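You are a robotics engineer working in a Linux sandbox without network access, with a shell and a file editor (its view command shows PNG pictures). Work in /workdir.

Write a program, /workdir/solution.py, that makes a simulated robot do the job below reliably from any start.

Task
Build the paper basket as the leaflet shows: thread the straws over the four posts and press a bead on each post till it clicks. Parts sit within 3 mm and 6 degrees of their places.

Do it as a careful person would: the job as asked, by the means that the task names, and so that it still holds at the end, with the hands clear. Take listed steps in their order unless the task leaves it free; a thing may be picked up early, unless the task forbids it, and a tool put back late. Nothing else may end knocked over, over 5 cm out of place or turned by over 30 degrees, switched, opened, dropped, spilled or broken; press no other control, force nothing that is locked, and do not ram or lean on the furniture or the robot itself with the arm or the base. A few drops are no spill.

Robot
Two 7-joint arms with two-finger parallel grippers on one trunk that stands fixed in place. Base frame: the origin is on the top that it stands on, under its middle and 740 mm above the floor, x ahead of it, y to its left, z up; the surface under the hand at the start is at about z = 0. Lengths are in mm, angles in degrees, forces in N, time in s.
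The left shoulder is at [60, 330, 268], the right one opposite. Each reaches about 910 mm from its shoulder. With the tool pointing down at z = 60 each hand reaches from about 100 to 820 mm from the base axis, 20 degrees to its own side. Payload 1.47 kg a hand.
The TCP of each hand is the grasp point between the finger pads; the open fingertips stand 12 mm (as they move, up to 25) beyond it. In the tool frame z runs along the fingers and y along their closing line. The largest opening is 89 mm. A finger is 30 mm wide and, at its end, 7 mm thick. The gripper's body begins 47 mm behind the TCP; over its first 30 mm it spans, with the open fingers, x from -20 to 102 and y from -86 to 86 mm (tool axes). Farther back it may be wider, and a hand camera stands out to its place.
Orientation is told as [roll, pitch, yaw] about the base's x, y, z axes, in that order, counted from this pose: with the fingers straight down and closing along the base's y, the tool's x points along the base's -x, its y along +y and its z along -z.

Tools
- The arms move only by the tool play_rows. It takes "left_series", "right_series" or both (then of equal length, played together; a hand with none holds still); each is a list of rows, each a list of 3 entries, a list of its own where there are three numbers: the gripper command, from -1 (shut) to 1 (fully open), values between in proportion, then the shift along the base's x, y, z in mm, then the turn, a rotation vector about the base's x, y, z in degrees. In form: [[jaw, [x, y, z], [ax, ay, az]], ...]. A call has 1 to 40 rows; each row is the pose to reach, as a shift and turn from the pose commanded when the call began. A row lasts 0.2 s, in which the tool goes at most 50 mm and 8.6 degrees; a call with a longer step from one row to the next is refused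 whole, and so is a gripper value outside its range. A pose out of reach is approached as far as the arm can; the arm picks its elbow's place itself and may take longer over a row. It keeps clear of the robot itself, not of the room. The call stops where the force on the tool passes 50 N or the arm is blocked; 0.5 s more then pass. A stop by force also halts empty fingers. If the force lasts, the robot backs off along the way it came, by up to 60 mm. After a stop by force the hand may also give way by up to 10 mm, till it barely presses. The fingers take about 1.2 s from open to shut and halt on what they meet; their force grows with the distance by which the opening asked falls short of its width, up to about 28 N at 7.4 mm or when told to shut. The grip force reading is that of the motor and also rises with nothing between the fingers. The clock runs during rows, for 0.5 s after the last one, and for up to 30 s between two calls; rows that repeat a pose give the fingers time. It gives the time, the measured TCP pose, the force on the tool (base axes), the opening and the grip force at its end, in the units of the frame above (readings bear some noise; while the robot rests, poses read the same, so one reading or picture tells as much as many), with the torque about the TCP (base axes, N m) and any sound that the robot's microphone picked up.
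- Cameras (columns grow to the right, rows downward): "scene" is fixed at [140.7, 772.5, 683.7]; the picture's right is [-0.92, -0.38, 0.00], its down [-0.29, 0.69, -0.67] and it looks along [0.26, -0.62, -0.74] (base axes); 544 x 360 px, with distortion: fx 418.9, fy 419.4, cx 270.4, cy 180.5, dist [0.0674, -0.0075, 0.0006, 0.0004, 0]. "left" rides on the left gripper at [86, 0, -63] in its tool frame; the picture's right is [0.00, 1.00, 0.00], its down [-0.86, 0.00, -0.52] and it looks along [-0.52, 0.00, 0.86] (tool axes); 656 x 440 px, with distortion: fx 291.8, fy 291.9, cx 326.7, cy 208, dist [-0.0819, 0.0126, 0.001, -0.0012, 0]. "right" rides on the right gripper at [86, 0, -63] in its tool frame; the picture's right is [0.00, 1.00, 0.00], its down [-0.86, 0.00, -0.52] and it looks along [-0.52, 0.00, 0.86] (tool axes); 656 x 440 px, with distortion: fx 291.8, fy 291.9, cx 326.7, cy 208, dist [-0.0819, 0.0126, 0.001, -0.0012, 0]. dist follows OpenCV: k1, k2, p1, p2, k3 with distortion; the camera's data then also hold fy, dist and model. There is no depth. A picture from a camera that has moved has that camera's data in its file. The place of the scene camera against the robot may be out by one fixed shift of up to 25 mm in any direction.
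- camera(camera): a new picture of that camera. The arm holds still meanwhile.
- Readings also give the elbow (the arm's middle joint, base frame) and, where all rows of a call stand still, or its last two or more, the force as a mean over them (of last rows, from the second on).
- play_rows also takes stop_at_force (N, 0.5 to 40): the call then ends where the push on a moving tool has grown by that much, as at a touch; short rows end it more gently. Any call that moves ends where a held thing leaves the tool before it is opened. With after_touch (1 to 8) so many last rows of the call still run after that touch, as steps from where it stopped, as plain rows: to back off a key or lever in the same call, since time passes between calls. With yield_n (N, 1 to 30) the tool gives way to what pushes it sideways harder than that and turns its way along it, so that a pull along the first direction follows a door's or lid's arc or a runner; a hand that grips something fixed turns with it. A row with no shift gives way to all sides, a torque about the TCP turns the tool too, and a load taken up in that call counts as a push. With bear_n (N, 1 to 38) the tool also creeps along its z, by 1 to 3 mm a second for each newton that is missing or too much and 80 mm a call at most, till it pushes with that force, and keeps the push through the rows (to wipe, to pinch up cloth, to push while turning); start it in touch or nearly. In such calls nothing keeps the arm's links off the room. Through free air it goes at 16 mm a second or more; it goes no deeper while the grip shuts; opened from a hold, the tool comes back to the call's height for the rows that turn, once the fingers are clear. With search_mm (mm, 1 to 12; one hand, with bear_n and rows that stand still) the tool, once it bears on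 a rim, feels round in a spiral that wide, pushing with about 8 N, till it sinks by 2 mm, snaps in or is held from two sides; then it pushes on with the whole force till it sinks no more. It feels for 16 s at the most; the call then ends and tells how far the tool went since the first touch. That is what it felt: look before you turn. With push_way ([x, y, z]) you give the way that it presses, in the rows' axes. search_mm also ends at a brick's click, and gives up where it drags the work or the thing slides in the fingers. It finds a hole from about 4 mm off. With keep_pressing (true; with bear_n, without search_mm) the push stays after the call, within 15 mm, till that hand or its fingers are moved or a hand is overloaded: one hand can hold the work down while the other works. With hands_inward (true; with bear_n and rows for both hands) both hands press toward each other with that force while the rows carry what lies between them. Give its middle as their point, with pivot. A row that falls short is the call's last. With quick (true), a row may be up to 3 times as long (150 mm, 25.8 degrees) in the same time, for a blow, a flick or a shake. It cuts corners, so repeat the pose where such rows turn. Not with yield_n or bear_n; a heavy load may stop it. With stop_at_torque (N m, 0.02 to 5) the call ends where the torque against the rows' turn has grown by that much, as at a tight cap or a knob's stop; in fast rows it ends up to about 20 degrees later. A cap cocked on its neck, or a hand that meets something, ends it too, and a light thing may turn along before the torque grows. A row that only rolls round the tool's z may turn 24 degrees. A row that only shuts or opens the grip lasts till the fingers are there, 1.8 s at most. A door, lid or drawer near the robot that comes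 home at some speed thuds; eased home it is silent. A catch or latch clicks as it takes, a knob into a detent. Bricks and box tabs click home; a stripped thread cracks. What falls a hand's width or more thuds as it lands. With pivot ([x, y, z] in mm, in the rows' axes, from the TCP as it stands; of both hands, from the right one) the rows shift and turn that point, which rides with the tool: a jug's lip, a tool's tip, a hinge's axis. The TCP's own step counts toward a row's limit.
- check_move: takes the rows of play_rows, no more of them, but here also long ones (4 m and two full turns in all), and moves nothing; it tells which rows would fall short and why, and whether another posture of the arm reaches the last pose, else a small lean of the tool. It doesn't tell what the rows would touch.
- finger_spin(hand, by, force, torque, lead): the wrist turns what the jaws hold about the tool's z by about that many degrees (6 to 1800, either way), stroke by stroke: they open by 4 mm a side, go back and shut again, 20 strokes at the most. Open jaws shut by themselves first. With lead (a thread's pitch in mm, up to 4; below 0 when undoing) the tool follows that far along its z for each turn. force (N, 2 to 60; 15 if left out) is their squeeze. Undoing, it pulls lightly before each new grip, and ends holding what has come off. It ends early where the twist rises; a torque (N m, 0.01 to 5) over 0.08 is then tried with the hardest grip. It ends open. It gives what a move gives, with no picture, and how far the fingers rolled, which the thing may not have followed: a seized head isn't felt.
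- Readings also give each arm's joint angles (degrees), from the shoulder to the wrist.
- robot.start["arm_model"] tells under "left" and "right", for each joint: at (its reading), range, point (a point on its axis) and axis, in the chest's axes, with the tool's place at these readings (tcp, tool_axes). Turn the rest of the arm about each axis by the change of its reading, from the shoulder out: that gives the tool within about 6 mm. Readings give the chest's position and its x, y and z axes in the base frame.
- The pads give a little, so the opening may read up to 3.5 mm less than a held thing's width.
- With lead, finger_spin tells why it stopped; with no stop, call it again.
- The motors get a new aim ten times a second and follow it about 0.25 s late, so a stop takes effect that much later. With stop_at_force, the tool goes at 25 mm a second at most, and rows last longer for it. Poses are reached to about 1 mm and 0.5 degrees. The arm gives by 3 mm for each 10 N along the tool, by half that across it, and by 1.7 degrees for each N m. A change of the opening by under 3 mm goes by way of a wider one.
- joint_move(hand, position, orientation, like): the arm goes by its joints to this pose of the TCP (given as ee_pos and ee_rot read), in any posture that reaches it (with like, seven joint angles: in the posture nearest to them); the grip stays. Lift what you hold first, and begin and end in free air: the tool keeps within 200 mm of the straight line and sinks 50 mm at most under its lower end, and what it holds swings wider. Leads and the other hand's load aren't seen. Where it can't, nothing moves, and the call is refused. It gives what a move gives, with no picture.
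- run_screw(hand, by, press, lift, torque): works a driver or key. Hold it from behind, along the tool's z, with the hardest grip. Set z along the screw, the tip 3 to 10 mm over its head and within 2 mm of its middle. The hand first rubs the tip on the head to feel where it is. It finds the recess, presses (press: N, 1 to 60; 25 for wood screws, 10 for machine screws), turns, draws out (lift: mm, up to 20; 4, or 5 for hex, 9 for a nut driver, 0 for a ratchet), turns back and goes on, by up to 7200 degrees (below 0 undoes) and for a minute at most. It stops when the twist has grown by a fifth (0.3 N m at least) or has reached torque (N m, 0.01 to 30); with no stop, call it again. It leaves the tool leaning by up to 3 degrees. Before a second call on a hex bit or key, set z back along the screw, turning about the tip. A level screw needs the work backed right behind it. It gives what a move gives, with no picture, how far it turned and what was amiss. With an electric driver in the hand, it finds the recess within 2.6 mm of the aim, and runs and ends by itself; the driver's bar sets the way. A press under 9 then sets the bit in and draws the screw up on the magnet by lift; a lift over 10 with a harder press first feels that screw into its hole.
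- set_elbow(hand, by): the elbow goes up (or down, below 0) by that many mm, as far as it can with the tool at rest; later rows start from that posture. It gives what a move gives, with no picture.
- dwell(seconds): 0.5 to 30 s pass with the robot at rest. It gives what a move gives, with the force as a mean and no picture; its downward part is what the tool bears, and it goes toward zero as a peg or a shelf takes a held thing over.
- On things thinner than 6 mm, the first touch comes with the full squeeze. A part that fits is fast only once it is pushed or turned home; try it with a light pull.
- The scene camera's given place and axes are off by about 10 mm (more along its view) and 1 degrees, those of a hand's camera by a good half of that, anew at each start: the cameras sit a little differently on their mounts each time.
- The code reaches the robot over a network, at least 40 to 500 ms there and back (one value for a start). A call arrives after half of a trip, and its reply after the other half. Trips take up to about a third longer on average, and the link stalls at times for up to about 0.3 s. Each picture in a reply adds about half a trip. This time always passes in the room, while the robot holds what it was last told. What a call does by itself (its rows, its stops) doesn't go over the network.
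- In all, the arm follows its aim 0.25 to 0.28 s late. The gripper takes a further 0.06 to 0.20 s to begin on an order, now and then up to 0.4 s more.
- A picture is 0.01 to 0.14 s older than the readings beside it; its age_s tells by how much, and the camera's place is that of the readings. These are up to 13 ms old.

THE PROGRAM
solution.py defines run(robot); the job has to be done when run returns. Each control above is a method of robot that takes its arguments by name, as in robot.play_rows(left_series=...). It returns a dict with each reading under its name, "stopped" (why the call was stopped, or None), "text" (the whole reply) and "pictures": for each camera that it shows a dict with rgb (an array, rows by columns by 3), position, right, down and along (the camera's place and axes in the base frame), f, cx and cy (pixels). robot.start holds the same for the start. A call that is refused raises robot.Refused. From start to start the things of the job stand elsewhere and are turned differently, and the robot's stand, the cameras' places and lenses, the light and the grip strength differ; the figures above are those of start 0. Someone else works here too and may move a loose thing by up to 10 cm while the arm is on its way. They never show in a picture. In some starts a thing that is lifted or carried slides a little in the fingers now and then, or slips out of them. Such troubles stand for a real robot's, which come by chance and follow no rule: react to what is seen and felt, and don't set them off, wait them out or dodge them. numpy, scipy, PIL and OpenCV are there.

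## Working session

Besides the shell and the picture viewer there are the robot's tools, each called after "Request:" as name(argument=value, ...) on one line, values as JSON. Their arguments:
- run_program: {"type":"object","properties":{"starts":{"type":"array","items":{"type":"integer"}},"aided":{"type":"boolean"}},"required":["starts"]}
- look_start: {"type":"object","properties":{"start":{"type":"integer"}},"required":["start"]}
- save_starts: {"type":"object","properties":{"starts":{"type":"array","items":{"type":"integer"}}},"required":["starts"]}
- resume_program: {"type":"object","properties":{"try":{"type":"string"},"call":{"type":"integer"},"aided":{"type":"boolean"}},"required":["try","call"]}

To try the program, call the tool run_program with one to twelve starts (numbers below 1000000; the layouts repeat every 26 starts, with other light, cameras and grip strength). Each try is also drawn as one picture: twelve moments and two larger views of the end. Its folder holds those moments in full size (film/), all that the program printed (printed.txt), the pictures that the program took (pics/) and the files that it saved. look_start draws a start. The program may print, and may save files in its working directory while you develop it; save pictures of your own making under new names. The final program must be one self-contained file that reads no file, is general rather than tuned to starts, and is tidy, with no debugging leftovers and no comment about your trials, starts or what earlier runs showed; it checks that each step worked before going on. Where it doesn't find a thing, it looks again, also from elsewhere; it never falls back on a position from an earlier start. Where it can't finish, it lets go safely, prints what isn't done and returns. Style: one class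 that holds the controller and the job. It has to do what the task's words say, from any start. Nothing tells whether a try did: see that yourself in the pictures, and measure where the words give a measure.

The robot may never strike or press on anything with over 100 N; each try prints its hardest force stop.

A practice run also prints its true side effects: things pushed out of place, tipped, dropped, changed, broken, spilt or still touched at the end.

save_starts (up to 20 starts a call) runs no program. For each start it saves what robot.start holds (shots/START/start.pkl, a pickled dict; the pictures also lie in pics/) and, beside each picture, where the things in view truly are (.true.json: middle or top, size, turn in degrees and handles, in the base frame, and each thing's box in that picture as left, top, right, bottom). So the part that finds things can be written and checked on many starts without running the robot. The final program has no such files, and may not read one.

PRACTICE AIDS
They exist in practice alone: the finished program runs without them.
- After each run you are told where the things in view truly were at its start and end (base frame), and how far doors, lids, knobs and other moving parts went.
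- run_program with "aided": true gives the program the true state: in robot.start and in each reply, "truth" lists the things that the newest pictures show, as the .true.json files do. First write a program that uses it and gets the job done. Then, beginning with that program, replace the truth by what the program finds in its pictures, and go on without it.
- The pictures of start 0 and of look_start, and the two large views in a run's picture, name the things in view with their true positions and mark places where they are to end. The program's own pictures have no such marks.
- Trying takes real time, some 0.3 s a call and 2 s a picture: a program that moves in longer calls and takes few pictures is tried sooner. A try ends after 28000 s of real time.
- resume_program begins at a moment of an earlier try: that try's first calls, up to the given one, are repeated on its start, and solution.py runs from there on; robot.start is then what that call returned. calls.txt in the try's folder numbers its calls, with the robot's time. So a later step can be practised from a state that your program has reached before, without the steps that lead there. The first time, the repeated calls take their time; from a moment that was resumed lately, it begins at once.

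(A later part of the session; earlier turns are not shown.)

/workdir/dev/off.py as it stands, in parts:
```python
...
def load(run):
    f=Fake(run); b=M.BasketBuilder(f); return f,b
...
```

Request:
run_program(starts=[2,4,6,7], aided=true)

```text
start 2: the program ran to its end; ended at 581 s after 333 calls; force stops 0; side effects: none; picture: runs/012_start2/film.png
truly, at the start (base frame, mm): basket base middle [327.0, 247.0, 38.0], turned -92.0 degrees; blue straw middle [316.0, 31.0, 6.0], turned -78.0 degrees; blue straw middle [259.0, 420.0, 6.0], turned -87.0 degrees; black straw middle [365.0, 427.0, 6.0], turned -90.0 degrees; black straw middle [177.0, 50.0, 6.0], turned -84.0 degrees; purple straw middle [195.0, 398.0, 6.0], turned -122.0 degrees; purple straw middle [435.0, 41.0, 6.0], turned -82.0 degrees; black straw middle [237.0, 49.0, 6.0], turned -96.0 degrees; black straw middle [310.0, 448.0, 6.0], turned -72.0 degrees; teal straw middle [428.0, 453.0, 6.0], turned -101.0 degrees; teal straw middle [391.0, 80.0, 6.0], turned -88.0 degrees; wooden bead middle [232.0, 309.0, 8.0], turned 22.0 degrees; wooden bead middle [319.0, 153.0, 8.0], turned -8.0 degrees; wooden bead middle [185.0, 240.0, 8.0], turned -19.0 degrees; wooden bead middle [215.0, 200.0, 8.0], turned 19.0 degrees; bearing block middle [473.0, -85.0, 14.0], turned -83.0 degrees
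truly, at the end (base frame, mm): basket base middle [329.0, 248.0, 38.0], turned -92.0 degrees; blue straw middle [279.0, 250.0, 14.0], turned -92.0 degrees; blue straw middle [379.0, 245.0, 14.0], turned -92.0 degrees; black straw middle [331.0, 297.0, 25.0], turned -2.0 degrees; black straw middle [327.0, 198.0, 47.0], turned -2.0 degrees; purple straw middle [279.0, 250.0, 36.0], turned -92.0 degrees; purple straw middle [379.0, 245.0, 36.0], turned -92.0 degrees; black straw middle [330.0, 298.0, 47.0], turned -3.0 degrees; black straw middle [327.0, 197.0, 25.0], turned -3.0 degrees; teal straw middle [278.0, 250.0, 58.0], turned -92.0 degrees; teal straw middle [379.0, 246.0, 58.0], turned -92.0 degrees; wooden bead middle [281.0, 300.0, 71.0], turned 166.0 degrees; wooden bead middle [376.0, 196.0, 71.0], turned -2.0 degrees; wooden bead middle [381.0, 295.0, 71.0], turned 7.0 degrees; wooden bead middle [276.0, 200.0, 71.0], turned -149.0 degrees; leaflet middle [593.0, 224.0, 133.0], turned -89.0 degrees
14.2 199.7] 0.0 grip [ 219.2  202.7   30.6 -130.2   20.     0. ] 0 30.0 9.1 0
      .309 t536 [218.4, 203.8, 50.1] [-0.4, 20.3, -130.3] F [0.2, -1.1, -0.6] op 29.5  
      .310 t538 [217.1, 204.5, 30.3] [-0.2, 20.3, -130.3] F [-0.5, 0.3, -0.5] op 29.5 {'stop_at_force': 4} 
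      .311 t540 [217.1, 204.5, 30.4] [-0.2, 20.3, -130.3] F [0.0, 1.0, 0.3] op 16.8  
      .312 t542 [217.7, 204.2, 120.4] [-0.2, 20.3, -130.3] F [0.8, -0.8, 0.2] op 16.8  
  lay down at [ 226.  172.   31. -130.   20.    0.]
      .314 t544 [226.2, 171.8, 50.3] [-0.1, 20.4, -130.2] F [0.0, 0.8, 0.0] op 16.8  
      .315 t546 [226.1, 171.7, 29.9] [-0.2, 20.3, -130.3] F [0.2, 0.1, 0.6] op 16.8 {'stop_at_force': 3} ['stopped in row 6 (left hand): touch']
      .316 t547 [226.2, 171.7, 29.9] [-0.2, 20.3, -130.3] F [0.0, 0.0, 0.1] op 29.7  
      .317 t549 [226.4, 172.1, 119.8] [0.0, 20.3, -130.3] F [0.6, 0.6, 0.5] op 29.7  
      .318 pic 73 ['wooden bead [221. 166.   8.] y2.0 t0']
      .320 t553 [221.7, 166.5, 120.4] [-0.1, -0.1, -120.4] F [0.3, -0.7, 0.3] op 29.7  
      .321 pic 74 
  seen bead [220.8 165. ] 0.0 grip [ 221.5  166.3   27.  -120.4    0.     0. ] 0 30.0 10.6 0
      .322 t555 [221.0, 165.5, 47.5] [-0.2, 0.0, -120.4] F [-0.1, -1.0, 0.1] op 29.7  
      .323 t557 [220.5, 164.8, 27.0] [-0.2, -0.1, -120.5] F [1.0, 0.6, -1.1] op 29.7 {'stop_at_force': 4} 
      .324 t559 [220.7, 164.6, 27.1] [-0.1, -0.1, -120.4] F [0.0, -0.6, -0.4] op 17.8  
      .325 t561 [220.6, 164.1, 119.8] [-0.1, -0.1, -120.4] F [0.1, -0.2, 0.3] op 17.8  
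      .326 t566 [298.3, 248.0, 119.9] [-0.4, -0.1, 87.8] F [-0.3, 0.5, 0.3] op 17.8  
      .327 pic 75 ['HELD [ 2.   0.4 19.9] tilt 0']
  free [ 1.32 -0.09 20.79  2.34  0.  ] 49 60
  in hand [ 0.41 -0.   19.6   0.    0.  ] [ 2.4  -0.04 19.6   0.    0.  ] 44 60
  base [328.91 247.31 -92.4 ] 77 103
  base [328.9  247.3  -92.41] 78 103
      .328 t568 [276.5, 202.1, 107.7] [0.0, 0.1, 87.4] F [0.5, -0.7, -0.3] op 17.8  
      .329 t572 [276.6, 201.6, 90.9] [0.0, 0.0, 87.4] F [-0.4, -0.2, -0.2] op 17.8 {'stop_at_force': 3} ['heard: snap', 'stopped in row 14 (left hand): touch']
  pressed 3 0.8
  home [-0.3 -0.2  0.8 -0.2  0.   0. ] -13.2
      .330 t573 [276.6, 201.6, 90.9] [0.0, 0.0, 87.4] F [0.3, 0.3, -0.3] op 29.5  
      .331 t575 [276.4, 202.1, 119.8] [0.0, 0.0, 87.4] F [-0.2, 0.2, 0.5] op 29.5  
      .332 pic 76 ['wooden bead [276. 200.  71.] y-149.0 t0']
  share 1.0
      .333 t581 [329.2, 399.7, 219.7] [0.1, -0.1, -89.7] F [0.3, 0.2, 0.3] op 29.5

start 4: the program ran to its end; ended at 612 s after 387 calls; force stops 0; side effects: none; picture: runs/012_start4/film.png
truly, at the start (base frame, mm): basket base middle [317.0, 217.0, 38.0], turned -90.0 degrees; blue straw middle [334.0, 55.0, 6.0], turned -91.0 degrees; blue straw middle [172.0, 359.0, 6.0], turned -84.0 degrees; black straw middle [349.0, 422.0, 6.0], turned -91.0 degrees; black straw middle [122.0, 199.0, 6.0], turned -99.0 degrees; purple straw middle [268.0, 383.0, 6.0], turned -81.0 degrees; purple straw middle [415.0, 75.0, 6.0], turned -89.0 degrees; black straw middle [215.0, 59.0, 6.0], turned -76.0 degrees; black straw middle [317.0, 411.0, 6.0], turned -89.0 degrees; teal straw middle [412.0, 382.0, 6.0], turned -95.0 degrees; teal straw middle [381.0, 20.0, 6.0], turned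 -93.0 degrees; wooden bead middle [169.0, 230.0, 8.0], turned 12.0 degrees; wooden bead middle [185.0, 174.0, 8.0], turned 27.0 degrees; wooden bead middle [290.0, 120.0, 8.0], turned 0.0 degrees; wooden bead middle [275.0, 77.0, 8.0], turned 5.0 degrees; bearing block middle [473.0, -85.0, 14.0], turned -83.0 degrees
truly, at the end (base frame, mm): basket base middle [319.0, 216.0, 38.0], turned -91.0 degrees; blue straw middle [369.0, 215.0, 14.0], turned -91.0 degrees; blue straw middle [270.0, 216.0, 14.0], turned -91.0 degrees; black straw middle [320.0, 265.0, 47.0], turned -1.0 degrees; black straw middle [319.0, 166.0, 47.0], turned -1.0 degrees; purple straw middle [270.0, 216.0, 36.0], turned -91.0 degrees; purple straw middle [369.0, 216.0, 36.0], turned -90.0 degrees; black straw middle [320.0, 266.0, 25.0], turned -1.0 degrees; black straw middle [318.0, 166.0, 25.0], turned -1.0 degrees; teal straw middle [369.0, 215.0, 58.0], turned -91.0 degrees; teal straw middle [269.0, 216.0, 58.0], turned -91.0 degrees; wooden bead middle [269.0, 166.0, 71.0], turned -158.0 degrees; wooden bead middle [370.0, 265.0, 71.0], turned 63.0 degrees; wooden bead middle [369.0, 165.0, 71.0], turned -1.0 degrees; wooden bead middle [270.0, 266.0, 71.0], turned 45.0 degrees; leaflet middle [654.0, 286.0, 133.0], turned -90.0 degrees
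.6, 111.9, 26.1] [-0.1, 0.2, -130.3] F [-0.2, 1.3, 0.8] op 17.9  
      .361 t559 [135.8, 109.7, 119.6] [0.0, 0.2, -130.3] F [0.3, -1.6, 0.3] op 17.9  
      .362 t562 [224.6, 149.0, 118.3] [0.2, 0.1, 157.3] F [0.2, 0.2, -0.1] op 0.0  ['stopped in row 12 (left hand): the held thing left the tool; the commanded pose is now the measured one']
      .363 pic 76 ['wooden bead [188. 128.   8.] y-48.0 t0']
  NOT PLACED
      .364 pic 77 
      .365 t565 [224.1, 148.9, 118.1] [0.1, 0.0, 157.3] F [1.2, -0.4, -0.2] op 29.8  
      .366 t566 [223.5, 149.3, 120.9] [0.1, -0.1, 157.3] F [-0.2, -0.6, 0.2] op 29.8  
      .367 t570 [320.6, 215.5, 190.4] [0.3, 14.8, -113.1] F [-0.3, -1.5, -0.1] op 29.8  
      .368 pic 78 
  base [318.98 215.24 -90.5 ] 120 136
      .369 t577 [287.5, 429.3, 220.2] [0.1, 0.0, -89.7] F [-0.6, -0.3, 0.3] op 29.8  
      .370 pic 79 
      .371 t581 [289.8, 89.6, 219.6] [0.1, 0.1, -89.8] F [0.3, 0.0, 0.4] op 29.8  
      .372 pic 80 
      .374 t584 [186.9, 126.3, 119.3] [0.0, 0.0, -117.7] F [-0.2, -0.1, 0.1] op 29.8  
      .375 pic 81 
  seen bead [187.2 126.7] 0.0 grip [ 187.3  127.3   27.  -117.9    0.     0. ] 0 30.0 15.3 0
      .376 t587 [187.6, 125.9, 46.2] [-0.2, 0.1, -117.7] F [-0.4, -0.6, 0.1] op 29.8  
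      .377 t588 [188.2, 126.0, 27.1] [0.0, 0.0, -117.7] F [-0.2, 0.5, 0.1] op 29.8 {'stop_at_force': 4} 
      .378 t590 [188.3, 126.1, 27.1] [0.0, 0.0, -117.7] F [-0.5, 1.3, -0.3] op 17.7  
      .379 t592 [188.8, 127.2, 118.2] [0.0, 0.1, -117.7] F [0.3, -0.8, -0.7] op 17.7  
      .380 t597 [288.7, 215.3, 119.5] [0.1, -0.5, 89.9] F [-1.0, 0.4, 0.4] op 17.7  
      .381 pic 82 ['HELD [ 1.5 -0.3 19.5] tilt 0']
  free [ 0.64 -0.29 19.93  0.94  0.  ] 48 60
  in hand [ 0.04 -0.   19.6   0.    0.  ] [ 0.93 -0.27 19.6   0.    0.  ] 49 60
  base [319.11 216.05 -90.54] 66 103
  base [319.08 216.02 -90.52] 61 103
      .382 t599 [267.4, 167.4, 107.3] [-0.2, -0.2, 89.9] F [0.0, -0.3, -0.9] op 17.7  
      .383 t602 [268.5, 167.7, 90.3] [-0.2, -0.1, 89.9] F [0.1, 0.3, 0.4] op 17.7 {'stop_at_force': 3} ['heard: snap', 'stopped in row 15 (left hand): touch']
  pressed 3 0.2
  home [ 0.1  0.2  0.2  0.4 -0.1 -0.2] -13.8
      .384 t604 [268.5, 167.7, 90.3] [-0.2, -0.2, 89.9] F [0.0, -0.6, -0.8] op 30.0  
      .385 t605 [268.2, 167.9, 119.5] [-0.2, -0.1, 89.9] F [0.0, -0.3, 0.0] op 30.0  
      .386 pic 83 ['wooden bead [269. 166.  71.] y-158.0 t0']
  share 1.0
      .387 t612 [329.6, 400.0, 220.9] [0.4, -0.1, -90.3] F [0.1, 0.3, -0.2] op 30.0

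start 6: the program ran to its end; ended at 741 s after 467 calls; force stops 0; side effects: none; picture: runs/012_start6/film.png
truly, at the start (base frame, mm): basket base middle [352.0, 238.0, 38.0], turned -96.0 degrees; blue straw middle [326.0, 68.0, 6.0], turned -95.0 degrees; blue straw middle [273.0, 406.0, 6.0], turned -96.0 degrees; black straw middle [365.0, 450.0, 6.0], turned -84.0 degrees; black straw middle [138.0, 168.0, 6.0], turned -120.0 degrees; purple straw middle [177.0, 385.0, 6.0], turned -88.0 degrees; purple straw middle [414.0, 71.0, 6.0], turned -96.0 degrees; black straw middle [274.0, 47.0, 6.0], turned -105.0 degrees; black straw middle [312.0, 453.0, 6.0], turned -91.0 degrees; teal straw middle [475.0, 399.0, 6.0], turned -89.0 degrees; teal straw middle [364.0, 61.0, 6.0], turned -90.0 degrees; wooden bead middle [160.0, 261.0, 8.0], turned 12.0 degrees; wooden bead middle [234.0, 333.0, 8.0], turned -4.0 degrees; wooden bead middle [232.0, 251.0, 8.0], turned -18.0 degrees; wooden bead middle [241.0, 158.0, 8.0], turned -20.0 degrees; bearing block middle [408.0, -90.0, 14.0], turned -96.0 degrees
truly, at the end (base frame, mm): basket base middle [353.0, 236.0, 38.0], turned -96.0 degrees; blue straw middle [403.0, 231.0, 14.0], turned -96.0 degrees; blue straw middle [304.0, 241.0, 14.0], turned -96.0 degrees; black straw middle [359.0, 285.0, 47.0], turned -6.0 degrees; black straw middle [349.0, 186.0, 47.0], turned -6.0 degrees; purple straw middle [304.0, 241.0, 36.0], turned -96.0 degrees; purple straw middle [404.0, 230.0, 36.0], turned -96.0 degrees; black straw middle [359.0, 285.0, 25.0], turned 174.0 degrees; black straw middle [349.0, 187.0, 25.0], turned -6.0 degrees; teal straw middle [304.0, 241.0, 58.0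], turned -96.0 degrees; teal straw middle [403.0, 230.0, 58.0], turned -95.0 degrees; wooden bead middle [192.0, 141.0, 8.0], turned 11.0 degrees; wooden bead middle [379.0, 359.0, 8.0], turned 159.0 degrees; wooden bead middle [232.0, 251.0, 8.0], turned -18.0 degrees; wooden bead middle [398.0, 181.0, 71.0], turned -96.0 degrees; leaflet middle [602.0, 199.0, 133.0], turned -91.0 degrees
.25 -0.   18.5   0.    0.  ] [ 0.68 -0.16 18.5   0.   -0.  ] 35 60
  base [355.12 237.32 -94.57] 41 58
  base [355.14 237.35 -94.59] 40 58
      .452 t717 [383.6, 330.5, 119.1] [0.8, -0.3, -109.7] F [-0.3, 0.8, 0.2] op 16.7  ['left hand out of reach, approached as far as the arm can: row 1 (row 1: joint 6, 7 at its end (1 is at the shoulder); short by 18.0 mm and 5.0 degrees)']
      .453 t722 [383.1, 330.0, 85.9] [0.7, -0.3, -109.7] F [-0.3, 0.3, 1.0] op 16.7 {'stop_at_force': 3} 
  pressed 3 -3.1
      .454 t723 [382.6, 329.6, 84.6] [0.8, -0.3, -109.7] F [-0.6, -0.3, 0.8] op 16.7 {'stop_at_force': 6} 
  pressed 6 -4.4
      .455 t724 [382.9, 329.3, 83.6] [0.8, -0.3, -109.7] F [0.1, 0.0, 0.2] op 16.7 {'stop_at_force': 10} 
  pressed 10 -5.4
  blocked [-26.   48.1  -5.4 -15.1  -0.3   0.8] -19.4
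      .456 t725 [382.3, 328.8, 120.3] [0.8, -0.3, -109.7] F [0.1, -0.1, 0.1] op 16.7  ['left hand out of reach, approached as far as the arm can: row 2 (row 2: joint 6, 7 at its end (1 is at the shoulder); short by 32.0 mm and 5.0 degrees)']
      .457 pic 91 ['HELD [ 0.2 -0.6 18.3] tilt 1']
  free [ 0.21 -0.1  19.07  2.47 -0.  ] 36 60
  in hand [-0.25 -0.   18.5   0.    0.  ] [ 0.74 -0.16 18.5   0.    0.  ] 35 60
  base [355.52 237.37 -94.43] 33 58
  base [355.02 236.89 -94.86] 36 58
      .458 t726 [381.9, 329.0, 119.9] [1.2, -0.5, -109.7] F [-0.1, 0.0, -0.8] op 16.7  ['left hand out of reach, approached as far as the arm can: row 1 (row 1: joint 6, 7 at its end (1 is at the shoulder); short by 17.0 mm and 5.0 degrees)']
      .459 t732 [381.8, 330.2, 86.3] [1.2, -0.5, -109.7] F [0.1, 0.3, 0.7] op 16.7 {'stop_at_force': 3} 
  pressed 3 -2.7
      .460 t733 [381.7, 330.1, 85.0] [1.2, -0.5, -109.7] F [0.0, 0.0, 0.2] op 16.7 {'stop_at_force': 6} 
  pressed 6 -4.0
      .461 t734 [381.9, 330.2, 83.5] [1.2, -0.5, -109.7] F [-0.4, 0.5, 0.4] op 16.7 {'stop_at_force': 10} 
  pressed 10 -5.5
  blocked [-27.4  47.2  -5.5 -14.8  -0.5   1.2] -19.5
  NOT PLACED
  lay down at [ 379.  358.   27. -110.    0.    0.]
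      .463 t736 [379.2, 356.8, 46.4] [0.0, 0.0, -109.8] F [0.4, 0.1, -0.1] op 16.7  
      .464 t738 [378.5, 358.1, 25.9] [-0.1, 0.0, -109.9] F [-0.5, 0.6, 0.3] op 16.7 {'stop_at_force': 3} ['stopped in row 6 (left hand): touch']
      .465 t739 [378.5, 358.1, 25.8] [-0.1, 0.0, -109.9] F [1.2, -1.1, 0.3] op 30.1  
      .466 t740 [379.6, 357.9, 119.4] [0.1, 0.0, -109.9] F [0.3, -0.1, 0.4] op 30.1  
      .467 pic 92 
Not done: a bead part could not be put in its place

start 7: the program ran to its end; ended at 426 s after 263 calls; force stops 0; side effects: none; picture: runs/012_start7/film.png
truly, at the start (base frame, mm): basket base middle [361.0, 247.0, 38.0], turned -81.0 degrees; blue straw middle [327.0, 56.0, 6.0], turned -84.0 degrees; blue straw middle [275.0, 466.0, 6.0], turned -83.0 degrees; black straw middle [371.0, 445.0, 6.0], turned -96.0 degrees; black straw middle [107.0, 172.0, 6.0], turned -120.0 degrees; purple straw middle [155.0, 386.0, 6.0], turned -79.0 degrees; purple straw middle [438.0, 82.0, 6.0], turned -117.0 degrees; black straw middle [255.0, 91.0, 6.0], turned -89.0 degrees; black straw middle [333.0, 448.0, 6.0], turned -90.0 degrees; teal straw middle [428.0, 416.0, 6.0], turned -85.0 degrees; teal straw middle [369.0, 79.0, 6.0], turned -83.0 degrees; wooden bead middle [311.0, 357.0, 8.0], turned 2.0 degrees; wooden bead middle [175.0, 271.0, 8.0], turned 23.0 degrees; wooden bead middle [252.0, 245.0, 8.0], turned -9.0 degrees; wooden bead middle [188.0, 167.0, 8.0], turned 2.0 degrees; bearing block middle [408.0, -90.0, 14.0], turned -96.0 degrees
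truly, at the end (base frame, mm): basket base middle [365.0, 249.0, 38.0], turned -81.0 degrees; blue straw middle [415.0, 258.0, 14.0], turned -81.0 degrees; blue straw middle [316.0, 241.0, 14.0], turned -81.0 degrees; black straw middle [373.0, 199.0, 25.0], turned -171.0 degrees; black straw middle [373.0, 200.0, 47.0], turned 9.0 degrees; purple straw middle [316.0, 241.0, 36.0], turned -81.0 degrees; purple straw middle [415.0, 257.0, 36.0], turned -81.0 degrees; black straw middle [357.0, 298.0, 25.0], turned 9.0 degrees; black straw middle [358.0, 298.0, 47.0], turned 9.0 degrees; teal straw middle [316.0, 242.0, 58.0], turned -81.0 degrees; teal straw middle [414.0, 256.0, 58.0], turned -81.0 degrees; wooden bead middle [422.0, 208.0, 71.0], turned -10.0 degrees; wooden bead middle [324.0, 192.0, 71.0], turned -137.0 degrees; wooden bead middle [407.0, 307.0, 71.0], turned -139.0 degrees; wooden bead middle [308.0, 291.0, 71.0], turned 33.0 degrees; leaflet middle [596.0, 211.0, 133.0], turned -91.0 degrees
9 pic 50 ['HELD [ 1.2 -0.7 19.3] tilt 1']
  free [-0.05  0.07 20.59 -0.31  0.  ] 40 60
  in hand [-0.25 -0.   19.4   0.    0.  ] [ 1.36  0.08 19.4  -0.    0.  ] 43 60
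  base [365.89 249.33 -80.71] 93 106
      .240 t383 [308.8, 289.3, 107.3] [-0.2, 0.2, -81.0] F [-0.7, 0.0, -0.5] op 17.8  
      .241 t387 [308.4, 289.5, 90.5] [-0.2, 0.1, -81.0] F [-0.7, -0.3, 0.1] op 17.8 {'stop_at_force': 3} ['heard: snap', 'stopped in row 15 (left hand): touch']
  pressed 3 0.6
  home [-0.2  0.3  0.6 -0.3  0.1 -0.2] -13.4
      .242 t388 [308.3, 289.5, 90.4] [-0.2, 0.1, -81.0] F [0.5, -0.3, 0.3] op 30.0  
      .243 t390 [308.2, 289.3, 120.1] [-0.1, 0.1, -81.0] F [-0.1, 0.1, 0.7] op 30.0  
      .244 pic 51 ['wooden bead [308. 291.  71.] y33.0 t0']
  share 1.0
part 13
      .245 t392 [290.4, 430.9, 218.1] [-0.1, 0.0, -89.7] F [-0.5, -0.5, 0.7] op 30.0  
      .246 pic 52 
      .247 t396 [287.9, 89.0, 218.5] [0.1, 0.0, -89.7] F [0.0, 0.1, 1.1] op 30.0  
      .248 pic 53 
      .250 t399 [237.5, 181.0, 119.5] [-0.1, -0.1, -100.2] F [0.0, 0.0, 0.2] op 30.0  
      .251 pic 54 
  seen bead [236.2 180.4] 0.0 grip [ 236.   181.2   27.  -100.2    0.     0. ] 0 30.0 15.1 0
      .252 t401 [237.4, 182.1, 47.7] [-0.2, 0.0, -100.1] F [0.2, -0.6, -0.2] op 30.0  
      .253 t403 [236.6, 180.8, 27.2] [-0.2, 0.0, -100.2] F [0.1, 0.1, 0.3] op 30.0 {'stop_at_force': 4} 
      .254 t404 [236.7, 180.8, 27.2] [-0.1, 0.0, -100.2] F [-0.8, 0.0, 0.4] op 17.6  
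      .255 t406 [234.8, 179.9, 119.8] [0.0, 0.0, -100.2] F [-0.3, -0.6, -0.1] op 17.6  
      .256 t411 [336.3, 244.8, 120.7] [0.1, 0.0, 99.6] F [0.3, -0.2, -0.2] op 17.6  
      .257 pic 55 ['HELD [ 0.9 -0.6 19.7] tilt 0']
  free [ 0.1   0.2  20.46 -0.44 -0.  ] 49 60
  in hand [-0.5 -0.  19.7  0.   0. ] [ 0.97  0.19 19.7  -0.   -0.  ] 46 60
  base [365.35 249.56 -80.71] 65 106
  base [365.37 249.58 -80.73] 61 106
      .258 t413 [324.3, 193.5, 108.2] [0.2, -0.1, 99.7] F [0.0, 0.2, 0.2] op 17.6  
      .259 t417 [323.4, 192.9, 90.7] [0.1, 0.0, 99.6] F [-0.1, -0.2, 0.2] op 17.6 {'stop_at_force': 3} ['heard: snap', 'stopped in row 14 (left hand): touch']
  pressed 3 0.5
  home [-0.7 -0.2  0.5  0.3 -0.   0.1] -13.5
      .260 t418 [323.4, 193.0, 90.6] [0.1, 0.0, 99.6] F [-0.5, -0.7, 0.0] op 29.6  
      .261 t420 [324.4, 193.9, 119.4] [0.0, 0.0, 99.7] F [-0.3, -0.7, -0.6] op 29.6  
      .262 pic 56 ['wooden bead [324. 192.  71.] y-137.0 t0']
  share 1.0
      .263 t426 [329.3, 399.8, 220.6] [0.1, 0.0, -90.3] F [-1.0, 0.0, 0.1] op 29.6
```

```bash
cd /workdir && grep -n "part \|NOT PLACED\|left the tool\|out of reach\|pop\|thud" runs/012_start6/printed.txt | cut -c1-220 | head -60; for s in 2 4 7; do echo == $s; grep -n "NOT PLACED\|left the tool\|out of reach\|pop\|thud\|blocked\|share [^1]" runs/012_start$s/printed.txt | cut -c1-220 | head -30; done
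```

```text
19:part 0
39:part 1
59:part 2
79:part 3
109:part 4
130:part 5
163:part 6
183:part 7
216:part 8
236:part 9
256:part 10
278:part 11
322:      .254 t403 [375.3, 262.5, 119.4] [0.4, -0.2, -122.5] F [-0.5, -0.8, 0.4] op 17.5  ['left hand out of reach, approached as far as the arm can: row 22 (row 22: joint 6, 7 at its end (1 is at the shoulder); short b
328:      .256 t404 [375.2, 263.3, 119.2] [0.4, -0.2, -122.1] F [-0.4, 0.1, -0.3] op 17.5  ['left hand out of reach, approached as far as the arm can: row 1 (row 1: joint 6, 7 at its end (1 is at the shoulder); short by 
336:      .260 t412 [374.7, 263.8, 119.6] [0.4, -0.2, -122.1] F [0.7, 1.5, -0.9] op 17.5  ['left hand out of reach, approached as far as the arm can: row 2 (row 2: joint 6, 7 at its end (1 is at the shoulder); short by 9
342:      .262 t413 [375.5, 264.4, 119.3] [0.4, -0.2, -121.6] F [0.2, -0.4, 0.3] op 17.5  ['left hand out of reach, approached as far as the arm can: row 1 (row 1: joint 6, 7 at its end (1 is at the shoulder); short by 8
350:      .266 t421 [374.5, 265.6, 120.4] [0.4, -0.2, -121.6] F [-0.1, -0.2, -0.9] op 17.5  ['left hand out of reach, approached as far as the arm can: row 2 (row 2: joint 6, 7 at its end (1 is at the shoulder); short by
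356:      .268 t423 [374.4, 266.7, 119.9] [0.8, -0.3, -121.2] F [-0.2, 0.9, -0.2] op 17.5  ['left hand out of reach, approached as far as the arm can: row 1 (row 1: joint 6, 7 at its end (1 is at the shoulder); short by 
366:      .273 t432 [374.5, 268.4, 121.0] [0.7, -0.2, -120.9] F [-0.3, 0.3, 0.1] op 17.5  ['left hand out of reach, approached as far as the arm can: row 2 (row 2: joint 6, 7 at its end (1 is at the shoulder); short by 9
372:      .275 t433 [375.0, 268.6, 120.8] [0.7, -0.2, -120.8] F [-0.3, -0.4, -0.4] op 17.5  ['left hand out of reach, approached as far as the arm can: row 1 (row 1: joint 6, 7 at its end (1 is at the shoulder); short by
380:  NOT PLACED
394:      .292 t459 [371.9, 326.5, 119.9] [0.2, 0.0, -109.8] F [0.3, -0.4, -0.5] op 16.9  ['left hand out of reach, approached as far as the arm can: row 2 (row 2: joint 6, 7 at its end (1 is at the shoulder); short by 8
400:      .294 t460 [371.1, 324.7, 120.6] [0.2, 0.0, -109.8] F [-0.1, 0.1, 0.2] op 16.9  ['left hand out of reach, approached as far as the arm can: row 2 (row 2: joint 6, 7 at its end (1 is at the shoulder); short by 38
404:      .296 t467 [370.5, 323.9, 120.6] [0.3, 0.0, -109.7] F [0.5, -0.1, 0.6] op 16.9  ['left hand out of reach, approached as far as the arm can: row 1 (row 1: joint 6, 7 at its end (1 is at the shoulder); short by 30
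410:      .298 t468 [369.8, 323.5, 121.3] [0.5, 0.5, -109.7] F [-0.5, 0.4, -0.5] op 16.9  ['left hand out of reach, approached as far as the arm can: row 1 (row 1: joint 6, 7 at its end (1 is at the shoulder); short by 3
417:      .302 t488 [384.4, 250.0, 130.3] [0.4, 2.3, -127.0] F [1.4, -0.4, -0.8] op 16.9  ['left hand out of reach, approached as far as the arm can: row 22 (row 22: joint 6, 7 at its end (1 is at the shoulder); short by
423:      .304 t490 [384.0, 250.6, 130.4] [0.4, 2.4, -126.6] F [0.5, 0.6, -0.1] op 16.9  ['left hand out of reach, approached as far as the arm can: row 1 (row 1: joint 6, 7 at its end (1 is at the shoulder); short by 8.
433:      .309 t502 [383.7, 251.6, 114.6] [0.5, 2.0, -125.7] F [-0.8, -0.6, -0.1] op 16.9  ['left hand out of reach, approached as far as the arm can: row 2 (row 2: joint 6, 7 at its end (1 is at the shoulder); short by 
439:      .311 t503 [384.1, 252.2, 114.4] [0.5, 2.0, -125.7] F [0.5, -0.1, -0.7] op 16.9  ['left hand out of reach, approached as far as the arm can: row 1 (row 1: joint 6, 7 at its end (1 is at the shoulder); short by 8
449:  NOT PLACED
463:      .329 t530 [385.7, 306.7, 118.3] [-0.1, 0.0, -115.2] F [-0.4, 0.8, -0.3] op 16.8  ['left hand out of reach, approached as far as the arm can: row 3 (row 3: joint 6, 7 at its end (1 is at the shoulder); short by 
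469:      .331 t531 [386.2, 306.3, 118.2] [0.0, 0.0, -115.3] F [0.2, 0.7, 0.2] op 16.8  ['left hand out of reach, approached as far as the arm can: row 1 (row 1: joint 6, 7 at its end (1 is at the shoulder); short by 12.
477:      .335 t539 [385.7, 308.2, 119.5] [0.4, -0.2, -114.8] F [-0.2, 0.1, 0.1] op 16.8  ['left hand out of reach, approached as far as the arm can: row 2 (row 2: joint 6, 7 at its end (1 is at the shoulder); short by 2
483:      .337 t541 [384.7, 307.3, 121.6] [0.4, -0.2, -114.8] F [-0.3, 0.0, 0.5] op 16.8  ['left hand out of reach, approached as far as the arm can: row 2 (row 2: joint 6, 7 at its end (1 is at the shoulder); short by 3
487:      .339 t547 [384.7, 307.4, 121.6] [0.4, -0.2, -114.8] F [-1.0, 0.5, 0.5] op 16.8  ['left hand out of reach, approached as far as the arm can: row 1 (row 1: joint 6, 7 at its end (1 is at the shoulder); short by 2
493:      .341 t549 [384.7, 307.4, 121.6] [0.4, -0.2, -114.8] F [0.9, -0.1, 0.7] op 16.8  ['left hand out of reach, approached as far as the arm can: row 1 (row 1: joint 6, 7 at its end (1 is at the shoulder); short by 1
501:      .345 t557 [384.4, 305.8, 119.7] [0.6, 0.0, -114.4] F [-0.9, 0.2, -0.1] op 16.8  ['left hand out of reach, approached as far as the arm can: row 2 (row 2: joint 6, 7 at its end (1 is at the shoulder); short by 2
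507:      .347 t559 [383.6, 306.5, 119.4] [0.6, 0.0, -114.4] F [0.1, -0.3, 0.1] op 16.8  ['left hand out of reach, approached as far as the arm can: row 1 (row 1: joint 6, 7 at its end (1 is at the shoulder); short by 11
515:  NOT PLACED
529:      .364 t583 [384.0, 331.4, 121.5] [0.2, 0.0, -110.5] F [-0.1, 0.3, -0.5] op 17.0  ['left hand out of reach, approached as far as the arm can: row 1 (row 1: joint 6, 7 at its end (1 is at the shoulder); short by 1
535:      .366 t585 [383.2, 329.9, 122.6] [0.4, 0.5, -110.5] F [0.3, -0.4, 0.2] op 17.0  ['left hand out of reach, approached as far as the arm can: row 1 (row 1: joint 6, 7 at its end (1 is at the shoulder); short by 40
539:      .368 t592 [382.3, 329.4, 122.5] [0.4, 0.4, -110.5] F [-0.7, 0.6, 0.0] op 17.0  ['left hand out of reach, approached as far as the arm can: row 1 (row 1: joint 6, 7 at its end (1 is at the shoulder); short by 31
545:      .370 t593 [382.2, 329.4, 121.7] [0.4, 0.4, -110.5] F [0.4, 0.0, -0.2] op 17.0  ['left hand out of reach, approached as far as the arm can: row 1 (row 1: joint 6, 7 at its end (1 is at the shoulder); short by 17
553:      .374 t601 [382.3, 328.7, 119.8] [0.5, 0.1, -110.5] F [0.0, -0.6, 0.7] op 17.0  ['left hand out of reach, approached as far as the arm can: row 2 (row 2: joint 6, 7 at its end (1 is at the shoulder); short by 31
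559:      .376 t603 [382.2, 328.7, 119.6] [0.4, 0.1, -110.5] F [0.5, -0.8, 0.5] op 17.0  ['left hand out of reach, approached as far as the arm can: row 1 (row 1: joint 6, 7 at its end (1 is at the shoulder); short by 18
567:      .380 t611 [381.8, 328.5, 119.7] [0.9, 0.0, -110.5] F [0.6, 0.6, 0.1] op 17.0  ['left hand out of reach, approached as far as the arm can: row 2 (row 2: joint 6, 7 at its end (1 is at the shoulder); short by 31.
573:      .382 t612 [381.7, 328.4, 119.6] [0.9, 0.0, -110.0] F [0.3, -0.1, 0.5] op 17.0  ['left hand out of reach, approached as far as the arm can: row 1 (row 1: joint 6, 7 at its end (1 is at the shoulder); short by 17
581:  NOT PLACED
595:      .399 t637 [385.0, 333.2, 121.0] [-0.1, -0.2, -110.5] F [0.2, -0.4, 0.2] op 16.2  ['left hand out of reach, approached as far as the arm can: row 1 (row 1: joint 6, 7 at its end (1 is at the shoulder); short by 
601:      .401 t638 [385.1, 333.1, 120.7] [0.4, -0.5, -110.0] F [0.1, 0.6, 0.6] op 16.2  ['left hand out of reach, approached as far as the arm can: row 1 (row 1: joint 6, 7 at its end (1 is at the shoulder); short by 18
609:      .405 t647 [383.9, 332.0, 119.2] [0.4, -0.4, -110.0] F [0.9, -0.2, -0.4] op 16.2  ['left hand out of reach, approached as far as the arm can: row 2 (row 2: joint 6, 7 at its end (1 is at the shoulder); short by 
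615:      .407 t648 [383.8, 332.0, 119.1] [0.4, -0.4, -110.0] F [0.0, 0.2, -0.7] op 16.2  ['left hand out of reach, approached as far as the arm can: row 1 (row 1: joint 6, 7 at its end (1 is at the shoulder); short by 1
625:      .412 t658 [382.4, 330.1, 120.3] [0.7, -0.3, -110.0] F [0.2, 0.1, 0.5] op 16.2  ['left hand out of reach, approached as far as the arm can: row 2 (row 2: joint 6, 7 at its end (1 is at the shoulder); short by 30
631:      .414 t659 [382.3, 330.1, 120.2] [0.7, -0.3, -110.0] F [0.0, 0.2, 0.3] op 16.2  ['left hand out of reach, approached as far as the arm can: row 1 (row 1: joint 6, 7 at its end (1 is at the shoulder); short by 18
639:      .418 t668 [380.2, 328.5, 120.4] [0.7, -0.3, -110.0] F [-0.3, 0.0, -0.1] op 16.2  ['left hand out of reach, approached as far as the arm can: row 2 (row 2: joint 6, 7 at its end (1 is at the shoulder); short by 
645:      .420 t669 [380.0, 328.6, 120.1] [1.1, -0.6, -109.5] F [-0.4, 1.1, 0.3] op 16.2  ['left hand out of reach, approached as far as the arm can: row 1 (row 1: joint 6, 7 at its end (1 is at the shoulder); short by 1
653:  NOT PLACED
667:      .437 t695 [383.0, 329.3, 118.1] [0.3, 0.0, -110.7] F [0.5, 0.0, -0.1] op 16.7  ['left hand out of reach, approached as far as the arm can: row 2 (row 2: joint 6, 7 at its end (1 is at the shoulder); short by 12
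673:      .439 t697 [383.0, 329.1, 118.5] [0.3, -0.1, -110.2] F [0.6, -1.1, 1.1] op 16.7  ['left hand out of reach, approached as far as the arm can: row 1 (row 1: joint 6, 7 at its end (1 is at the shoulder); short by 1
681:      .443 t705 [383.0, 329.5, 118.8] [0.3, -0.1, -110.2] F [-0.6, 0.2, -0.1] op 16.7  ['left hand out of reach, approached as far as the arm can: row 2 (row 2: joint 6, 7 at its end (1 is at the shoulder); short by 
== 2
48:  share 0.76
73:  share 0.82
94:  share 0.92
114:  share 0.86
134:  share 0.9
171:  share 0.94
193:  share 0.96
213:  share 0.88
234:  share 0.92
254:  share 0.92
339:      .254 t448 [320.2, 381.6, 219.8] [-0.4, 0.1, 121.7] F [-0.7, 0.3, 0.6] op 29.4  ['left hand out of reach, approached as far as the arm can: row 20 (row 20: joint 6, 7 at its end (1 is at the shoulder); short by 
384:      .286 t506 [319.8, 381.7, 219.4] [0.1, -0.3, 121.6] F [0.2, -0.4, 0.1] op 29.5  ['left hand out of reach, approached as far as the arm can: row 20 (row 20: joint 6, 7 at its end (1 is at the shoulder); short by 
== 4
39:  share 0.8
111:  share 0.86
132:  share 0.88
153:  share 0.84
173:  share 0.9
193:  share 0.92
213:  share 0.92
247:  share 0.94
267:  share 0.92
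287:  share 0.96
413:  NOT PLACED
472:  share 0.8888888888888888
496:      .362 t562 [224.6, 149.0, 118.3] [0.2, 0.1, 157.3] F [0.2, 0.2, -0.1] op 0.0  ['stopped in row 12 (left hand): the held thing left the tool; the commanded pose is now the measured one']
498:  NOT PLACED
== 7
39:  share 0.74
59:  share 0.82
79:  share 0.9
99:  share 0.88
119:  share 0.96
152:  share 0.88
172:  share 0.88
205:  share 0.88
225:  share 0.96
245:  share 0.94
```

View /workdir/runs/012_start6/film.png

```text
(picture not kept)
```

```bash
cd /workdir && python3 -c "
import pickle,numpy as np
np.set_printoptions(suppress=True,linewidth=200,precision=0)
log=pickle.load(open('runs/012_start6/log.pkl','rb'))
am=log[0][2]['arm_model']['left']
print(am)
for i,(n,kw,r) in enumerate(log):
    if n in('play_rows','start') and (i<20 or 215<i<300 or i%10==0): print(i,np.array(r['left_ee_pos']),np.array(r['left_ee_rot']),np.array(r['left_joint angles']),np.array(r['left_elbow']), 'SHORT' if 'out of reach' in r.get('text','') else '')
"

```

```text
{'at': [-52.51, -35.62, 17.39, 124.94, 10.03, 89.44, 141.67], 'range': [[-175.0, 175.0], [-116.0, 118.0], [-175.0, 175.0], [-3.0, 181.0], [-175.0, 175.0], [-95.0, 178.0], [-175.0, 175.0]], 'point': [[60.0, 330.0, 0.0], [60.0, 330.0, 0.0], [-43.9, 194.6, 238.2], [-6.6, 217.4, 267.4], [271.0, 419.6, 340.3], [271.0, 419.6, 340.3], [330.6, 466.7, 243.3]], 'axis': [[0.0, 0.0, -1.0], [-0.7935, 0.6086, 0.0], [0.3544, 0.4621, -0.8129], [-0.6093, 0.7736, 0.1741], [-0.7845, -0.6201, 0.0099], [-0.6201, 0.7845, 0.0], [0.0, 0.0001, 1.0]], 'slides': [False, False, False, False, False, False, False], 'tcp': [330.6, 466.7, 93.5], 'tool_axes': [[-1.0, 0.0, 0.0], [0.0, 1.0, -0.0001], [0.0, -0.0001, -1.0]]}
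0 [331. 467. 361.] [0. 0. 0.] [-52. -36.  17. 125.  10.  89. 142.] [ -9. 217. 534.] 
1 [331. 467. 361.] [0. 0. 0.] [-52. -36.  17. 125.  10.  89. 142.] [ -9. 217. 534.] 
2 [339. 259. 229.] [ -0.   0. -90.] [-16. -41.  25. 148.  17.  71.  88.] [-88. 269. 521.] 
4 [352. 247. 126.] [ 0. -0. 64.] [ 27. -24. -12. 158.  -7.  46. -95.] [ -1. 370. 557.] 
6 [351. 246. 190.] [  0.  15. 164.] [  7. -46.  10. 165.  10.  45.  -8.] [-112.  344.  510.] 
8 [352. 246. 125.] [  0.   0. -96.] [-21. -30.  38. 158.  24.  49.  82.] [-29. 262. 541.] 
10 [289. 430. 222.] [  0.   0. -90.] [-36. -47.  10. 155.   8.  71.  58.] [-78. 217. 505.] 
12 [288.  89. 220.] [  0.   0. -90.] [-14. -45.  51. 141.  34.  74. 106.] [-108.  245.  500.] 
15 [327.  66. 120.] [ -0.   0. -96.] [-30. -28.  74. 144.  35.  51. 102.] [-22. 228. 535.] 
17 [325.  66.  48.] [ -0.   0. -96.] [-52. -21. 101. 146.  37.  36. 102.] [ 33. 207. 541.] 
18 [326.  67.  27.] [ -0.   0. -96.] [-61. -22. 110. 146.  42.  33.  99.] [ 39. 193. 533.] 
19 [326.  67.  27.] [ -0.   0. -96.] [-61. -22. 110. 146.  42.  33.  99.] [ 39. 193. 533.] 
20 [327.  69. 119.] [ -0.   0. -96.] [-28. -26.  72. 144.  33.  50. 104.] [-17. 236. 543.] 
30 [274. 406. 120.] [  0.   0. -96.] [-42. -48.  26. 171.  23.  56.  47.] [-64. 188. 499.] 
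40 [301. 242.  33.] [ -0.   0. -96.] [-25. -22.  57. 170.  41.  30.  76.] [  1. 253. 550.] 
50 [275.  45. 120.] [   0.    0. -105.] [-17. -32.  69. 147.  38.  52.  99.] [-60. 241. 528.] 
60 [366. 450. 118.] [ 0.  0. 96.] [ -14.  -17.   -8.  154.   -4.   43. -102.] [ 21. 330. 562.] 
80 [343. 188.  92.] [  0.   0. 174.] [ -8. -19.  37. 158.  19.  39.   6.] [  8. 292. 558.] 
90 [415.  72.  27.] [-0. -0. 84.] [  5.  18.  30. 135. -18.  30. -47.] [191. 292. 534.] 
110 [236. 530.  30.] [-0. 35. 91.] [ -32.   11.  -29.  144.   25.   61. -170.] [134. 406. 548.] 
120 [313. 241. 120.] [-0. -0. 84.] [ -1. -34.  23. 165.  17.  48. -90.] [-67. 310. 540.] 
140 [356. 287.  68.] [ -0.   0. 174.] [-20. -17.  32. 162.  16.  33.  -9.] [ 30. 288. 560.] 
160 [120. 108.  28.] [ 0. -0. 60.] [ 57. -20.  25. 176.  22.  24. -59.] [  9. 367. 559.] 
180 [404. 236. 109.] [-0. -0. 84.] [  8. -10.   8. 150.   2.  40. -82.] [ 57. 323. 566.] 
190 [475. 402.  27.] [ 0.  0. 91.] [  -4.   13.   -5.  139.    3.   28. -101.] [178. 344. 541.] 
210 [397. 181. 109.] [ 0. -4. 84.] [  7.  -8.  19. 146.  -2.  42. -69.] [ 67. 313. 565.] 
216 [223. 203. 121.] [  0.  35. -99.] [ -8. -57.  72. 158.  24.  74. 109.] [-166.  248.  442.] 
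219 [176. 170. 121.] [ -0.  50. -80.] [-26. -56.  89. 140.  24.  94. 128.] [-135.  177.  433.] 
221 [164. 253.  49.] [ -0.  50. -80.] [-22. -56.  98. 157.  34.  79. 126.] [-150.  188.  426.] 
222 [163. 253.  29.] [ -0.  50. -80.] [-26. -56. 104. 157.  37.  76. 126.] [-144.  176.  423.] 
223 [163. 253.  29.] [ -0.  50. -80.] [-26. -56. 104. 157.  37.  76. 126.] [-144.  179.  423.] 
224 [179. 170. 121.] [ -0.  50. -80.] [-26. -55.  90. 140.  24.  93. 128.] [-134.  176.  436.] 
226 [195. 133.  50.] [ -0.  50. -80.] [-44. -48. 110. 133.  24.  82. 138.] [-70. 135. 448.] 
227 [193. 132.  29.] [ -0.  50. -80.] [-47. -48. 115. 133.  25.  80. 139.] [-63. 126. 446.] 
228 [193. 132.  29.] [ -0.  50. -80.] [-47. -48. 115. 133.  25.  80. 139.] [-63. 126. 446.] 
229 [194. 133. 119.] [ -0.  50. -80.] [-36. -40.  98. 133.  15.  90. 140.] [-68. 172. 488.] 
232 [224. 203. 119.] [ -0.  35. -99.] [ -2. -43.  65. 158.  12.  69. 121.] [-125.  276.  496.] 
235 [258. 381. 120.] [-0. 35. 61.] [   7.   24.  -48.  133. -151.  -70.   -3.] [214. 352. 526.] 
237 [234. 337.  50.] [ 0. 35. 62.] [   5.   29.  -41.  143. -142.  -57.  -10.] [240. 352. 506.] 
238 [234. 336.  31.] [ 0. 35. 62.] [   2.   32.  -39.  143. -139.  -55.  -14.] [253. 354. 493.] 
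239 [234. 336.  31.] [ 0. 35. 62.] [   2.   32.  -39.  143. -139.  -55.  -14.] [253. 354. 493.] 
240 [257. 378. 121.] [ 0. 35. 62.] [   7.   22.  -48.  134. -151.  -69.   -2.] [209. 352. 526.] 
242 [284. 391.  52.] [ 0. 35. 62.] [  -1.   38.  -40.  128. -142.  -66.  -10.] [270. 368. 475.] 
243 [284. 391.  31.] [ 0. 35. 62.] [  -3.   41.  -39.  127. -140.  -64.  -12.] [277. 372. 465.] 
244 [284. 391.  31.] [ 0. 35. 62.] [  -3.   41.  -39.  127. -140.  -64.  -12.] [277. 372. 465.] 
245 [283. 391. 121.] [-0. 35. 62.] [   4.   27.  -46.  128. -149.  -72.   -2.] [229. 356. 511.] 
248 [283. 390. 120.] [-0. -0. 75.] [  79.   33. -113.  148. -141.  -53.   11.] [136. 204. 526.] 
250 [283. 391.  46.] [-0.  0. 75.] [  60.   25.  -90.  152. -135.  -37.    6.] [167. 248. 532.] 
251 [284. 392.  27.] [-0.  0. 75.] [  52.   25.  -82.  153. -131.  -34.    2.] [181. 262. 530.] 
252 [284. 392.  27.] [-0.  0. 75.] [  52.   25.  -82.  153. -131.  -34.    2.] [181. 262. 530.] 
253 [284. 393. 119.] [-0.  0. 75.] [  78.   31. -112.  147. -143.  -52.   12.] [135. 211. 529.] 
254 [375. 262. 119.] [   0.   -0. -122.] [  75.   83. -104.  136. -105.  -95.  175.] [190.  65. 317.] SHORT
256 [375. 263. 119.] [   0.   -0. -122.] [  74.   83. -104.  136. -105.  -95.  175.] [190.  65. 317.] SHORT
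257 [375. 264.  87.] [   0.   -0. -122.] [  75.   82.  -99.  137. -101.  -91.  175.] [184.  64. 314.] 
258 [375. 264.  86.] [   0.   -0. -122.] [  75.   82.  -99.  137. -101.  -91.  175.] [181.  64. 315.] 
259 [375. 264.  84.] [   0.   -0. -122.] [  75.   82.  -98.  137. -101.  -90.  175.] [184.  66. 313.] 
260 [375. 264. 120.] [   0.   -0. -122.] [  74.   82. -104.  136. -105.  -95.  175.] [185.  66. 318.] SHORT
262 [376. 264. 119.] [   0.   -0. -122.] [  74.   82. -104.  136. -105.  -95.  176.] [187.  67. 320.] SHORT
263 [375. 265.  86.] [   0.   -0. -122.] [  75.   83.  -99.  137. -101.  -92.  175.] [185.  63. 311.] 
264 [375. 265.  86.] [   0.   -0. -122.] [  75.   83.  -99.  137. -101.  -91.  175.] [185.  63. 311.] 
265 [375. 265.  85.] [   0.   -0. -122.] [  75.   83.  -99.  137. -101.  -91.  175.] [186.  64. 310.] 
266 [374. 266. 120.] [   0.   -0. -122.] [  74.   82. -104.  136. -105.  -95.  175.] [186.  66. 319.] SHORT
268 [374. 267. 120.] [   1.   -0. -121.] [  74.   82. -104.  136. -105.  -94.  175.] [188.  68. 319.] SHORT
269 [375. 267.  86.] [   1.   -0. -121.] [  75.   82.  -99.  138. -101.  -90.  175.] [186.  63. 321.] 
270 [375. 267.  85.] [   1.   -0. -121.] [  75.   82.  -99.  138. -101.  -90.  175.] [186.  66. 318.] 
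271 [375. 267.  85.] [   1.   -0. -121.] [  75.   82.  -99.  138. -101.  -90.  175.] [186.  66. 318.] 
272 [375. 267.  83.] [   1.   -0. -121.] [  75.   82.  -98.  138. -101.  -90.  175.] [186.  66. 318.] 
273 [374. 268. 121.] [   1.   -0. -121.] [  74.   82. -105.  136. -105.  -95.  176.] [186.  67. 317.] SHORT
275 [375. 269. 121.] [   1.   -0. -121.] [  74.   82. -104.  136. -105.  -95.  176.] [186.  67. 317.] SHORT
276 [374. 269.  86.] [   1.   -0. -121.] [  75.   81.  -99.  138. -102.  -90.  175.] [187.  66. 320.] 
277 [374. 269.  86.] [   1.   -0. -121.] [  75.   81.  -99.  138. -102.  -90.  175.] [187.  66. 320.] 
278 [375. 269.  84.] [   1.   -0. -121.] [  75.   81.  -98.  138. -101.  -90.  175.] [186.  68. 319.] 
280 [361. 355.  46.] [   0.   -0. -121.] [  61.   68.  -90.  142. -104.  -73.  160.] [240. 119. 374.] 
281 [363. 356.  27.] [   0.   -0. -121.] [  59.   68.  -86.  142. -101.  -71.  159.] [245. 123. 374.] 
282 [363. 356.  27.] [   0.   -0. -121.] [  59.   68.  -86.  142. -101.  -71.  159.] [245. 123. 374.] 
283 [365. 356. 121.] [   0.    0. -121.] [  63.   66. -102.  137. -114.  -80.  165.] [227. 118. 393.] 
286 [365. 357. 121.] [   0.   -0. -115.] [  62.   67. -102.  137. -114.  -81.  170.] [230. 116. 390.] 
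288 [363. 357.  46.] [   0.   -0. -115.] [  60.   68.  -90.  141. -104.  -73.  166.] [242. 119. 377.] 
289 [363. 357.  27.] [   0.   -0. -115.] [  59.   70.  -86.  142. -100.  -72.  165.] [246. 119. 366.] 
290 [363. 357.  26.] [   0.   -0. -115.] [  59.   70.  -86.  142. -100.  -72.  165.] [246. 119. 366.] 
291 [362. 356. 120.] [   0.   -0. -115.] [  63.   67. -102.  138. -114.  -80.  170.] [224. 118. 393.] 
292 [372. 326. 120.] [   0.    0. -110.] [  64.   83. -105.  138. -106.  -95.  175.] [230.  94. 319.] SHORT
294 [371. 325. 121.] [   0.    0. -110.] [  65.   83. -105.  138. -106.  -95.  176.] [228.  92. 319.] SHORT
296 [370. 324. 121.] [   0.    0. -110.] [  65.   83. -105.  138. -106.  -95.  176.] [229.  90. 319.] SHORT
298 [370. 324. 121.] [   0.    0. -110.] [  66.   83. -106.  138. -106.  -95.  176.] [225.  88. 318.] SHORT
300 [355. 241. 191.] [-0. 15. 72.] [  81.   26.  -93.  126. -139.  -70.   38.] [131. 214. 532.] 
320 [378. 358. 121.] [   0.    0. -126.] [  61.   67. -100.  135. -113.  -81.  161.] [231. 123. 391.] 
350 [384. 306.  83.] [   1.    0. -114.] [  67.   82.  -98.  137. -101.  -90.  176.] [219.  80. 317.] 
360 [378. 359.  47.] [  -0.    0. -115.] [  59.   75.  -90.  138. -101.  -79.  167.] [254. 116. 344.] 
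370 [382. 329. 122.] [   0.    0. -110.] [  63.   83. -105.  136. -105.  -94.  176.] [239.  94. 322.] SHORT
380 [382. 328. 120.] [   1.    0. -110.] [  63.   83. -104.  136. -104.  -95.  175.] [237.  95. 315.] SHORT
390 [378. 358. 121.] [   0.    0. -110.] [  61.   70. -101.  135. -112.  -83.  175.] [237. 118. 378.] 
410 [384. 331.  81.] [   0.   -0. -110.] [  63.   83.  -98.  137. -100.  -91.  175.] [240.  99. 311.] 
420 [380. 329. 120.] [   1.   -1. -110.] [  63.   82. -104.  136. -105.  -95.  176.] [235.  94. 318.] SHORT
440 [383. 329.  86.] [   0.   -0. -110.] [  63.   84.  -99.  137. -101.  -92.  175.] [240.  94. 309.] 
450 [384. 330. 119.] [   1.   -0. -110.] [  62.   82. -104.  136. -105.  -95.  175.] [238.  98. 320.] SHORT
460 [382. 330.  85.] [   1.   -0. -110.] [  63.   82.  -98.  138. -101.  -90.  175.] [237.  95. 319.] 
```

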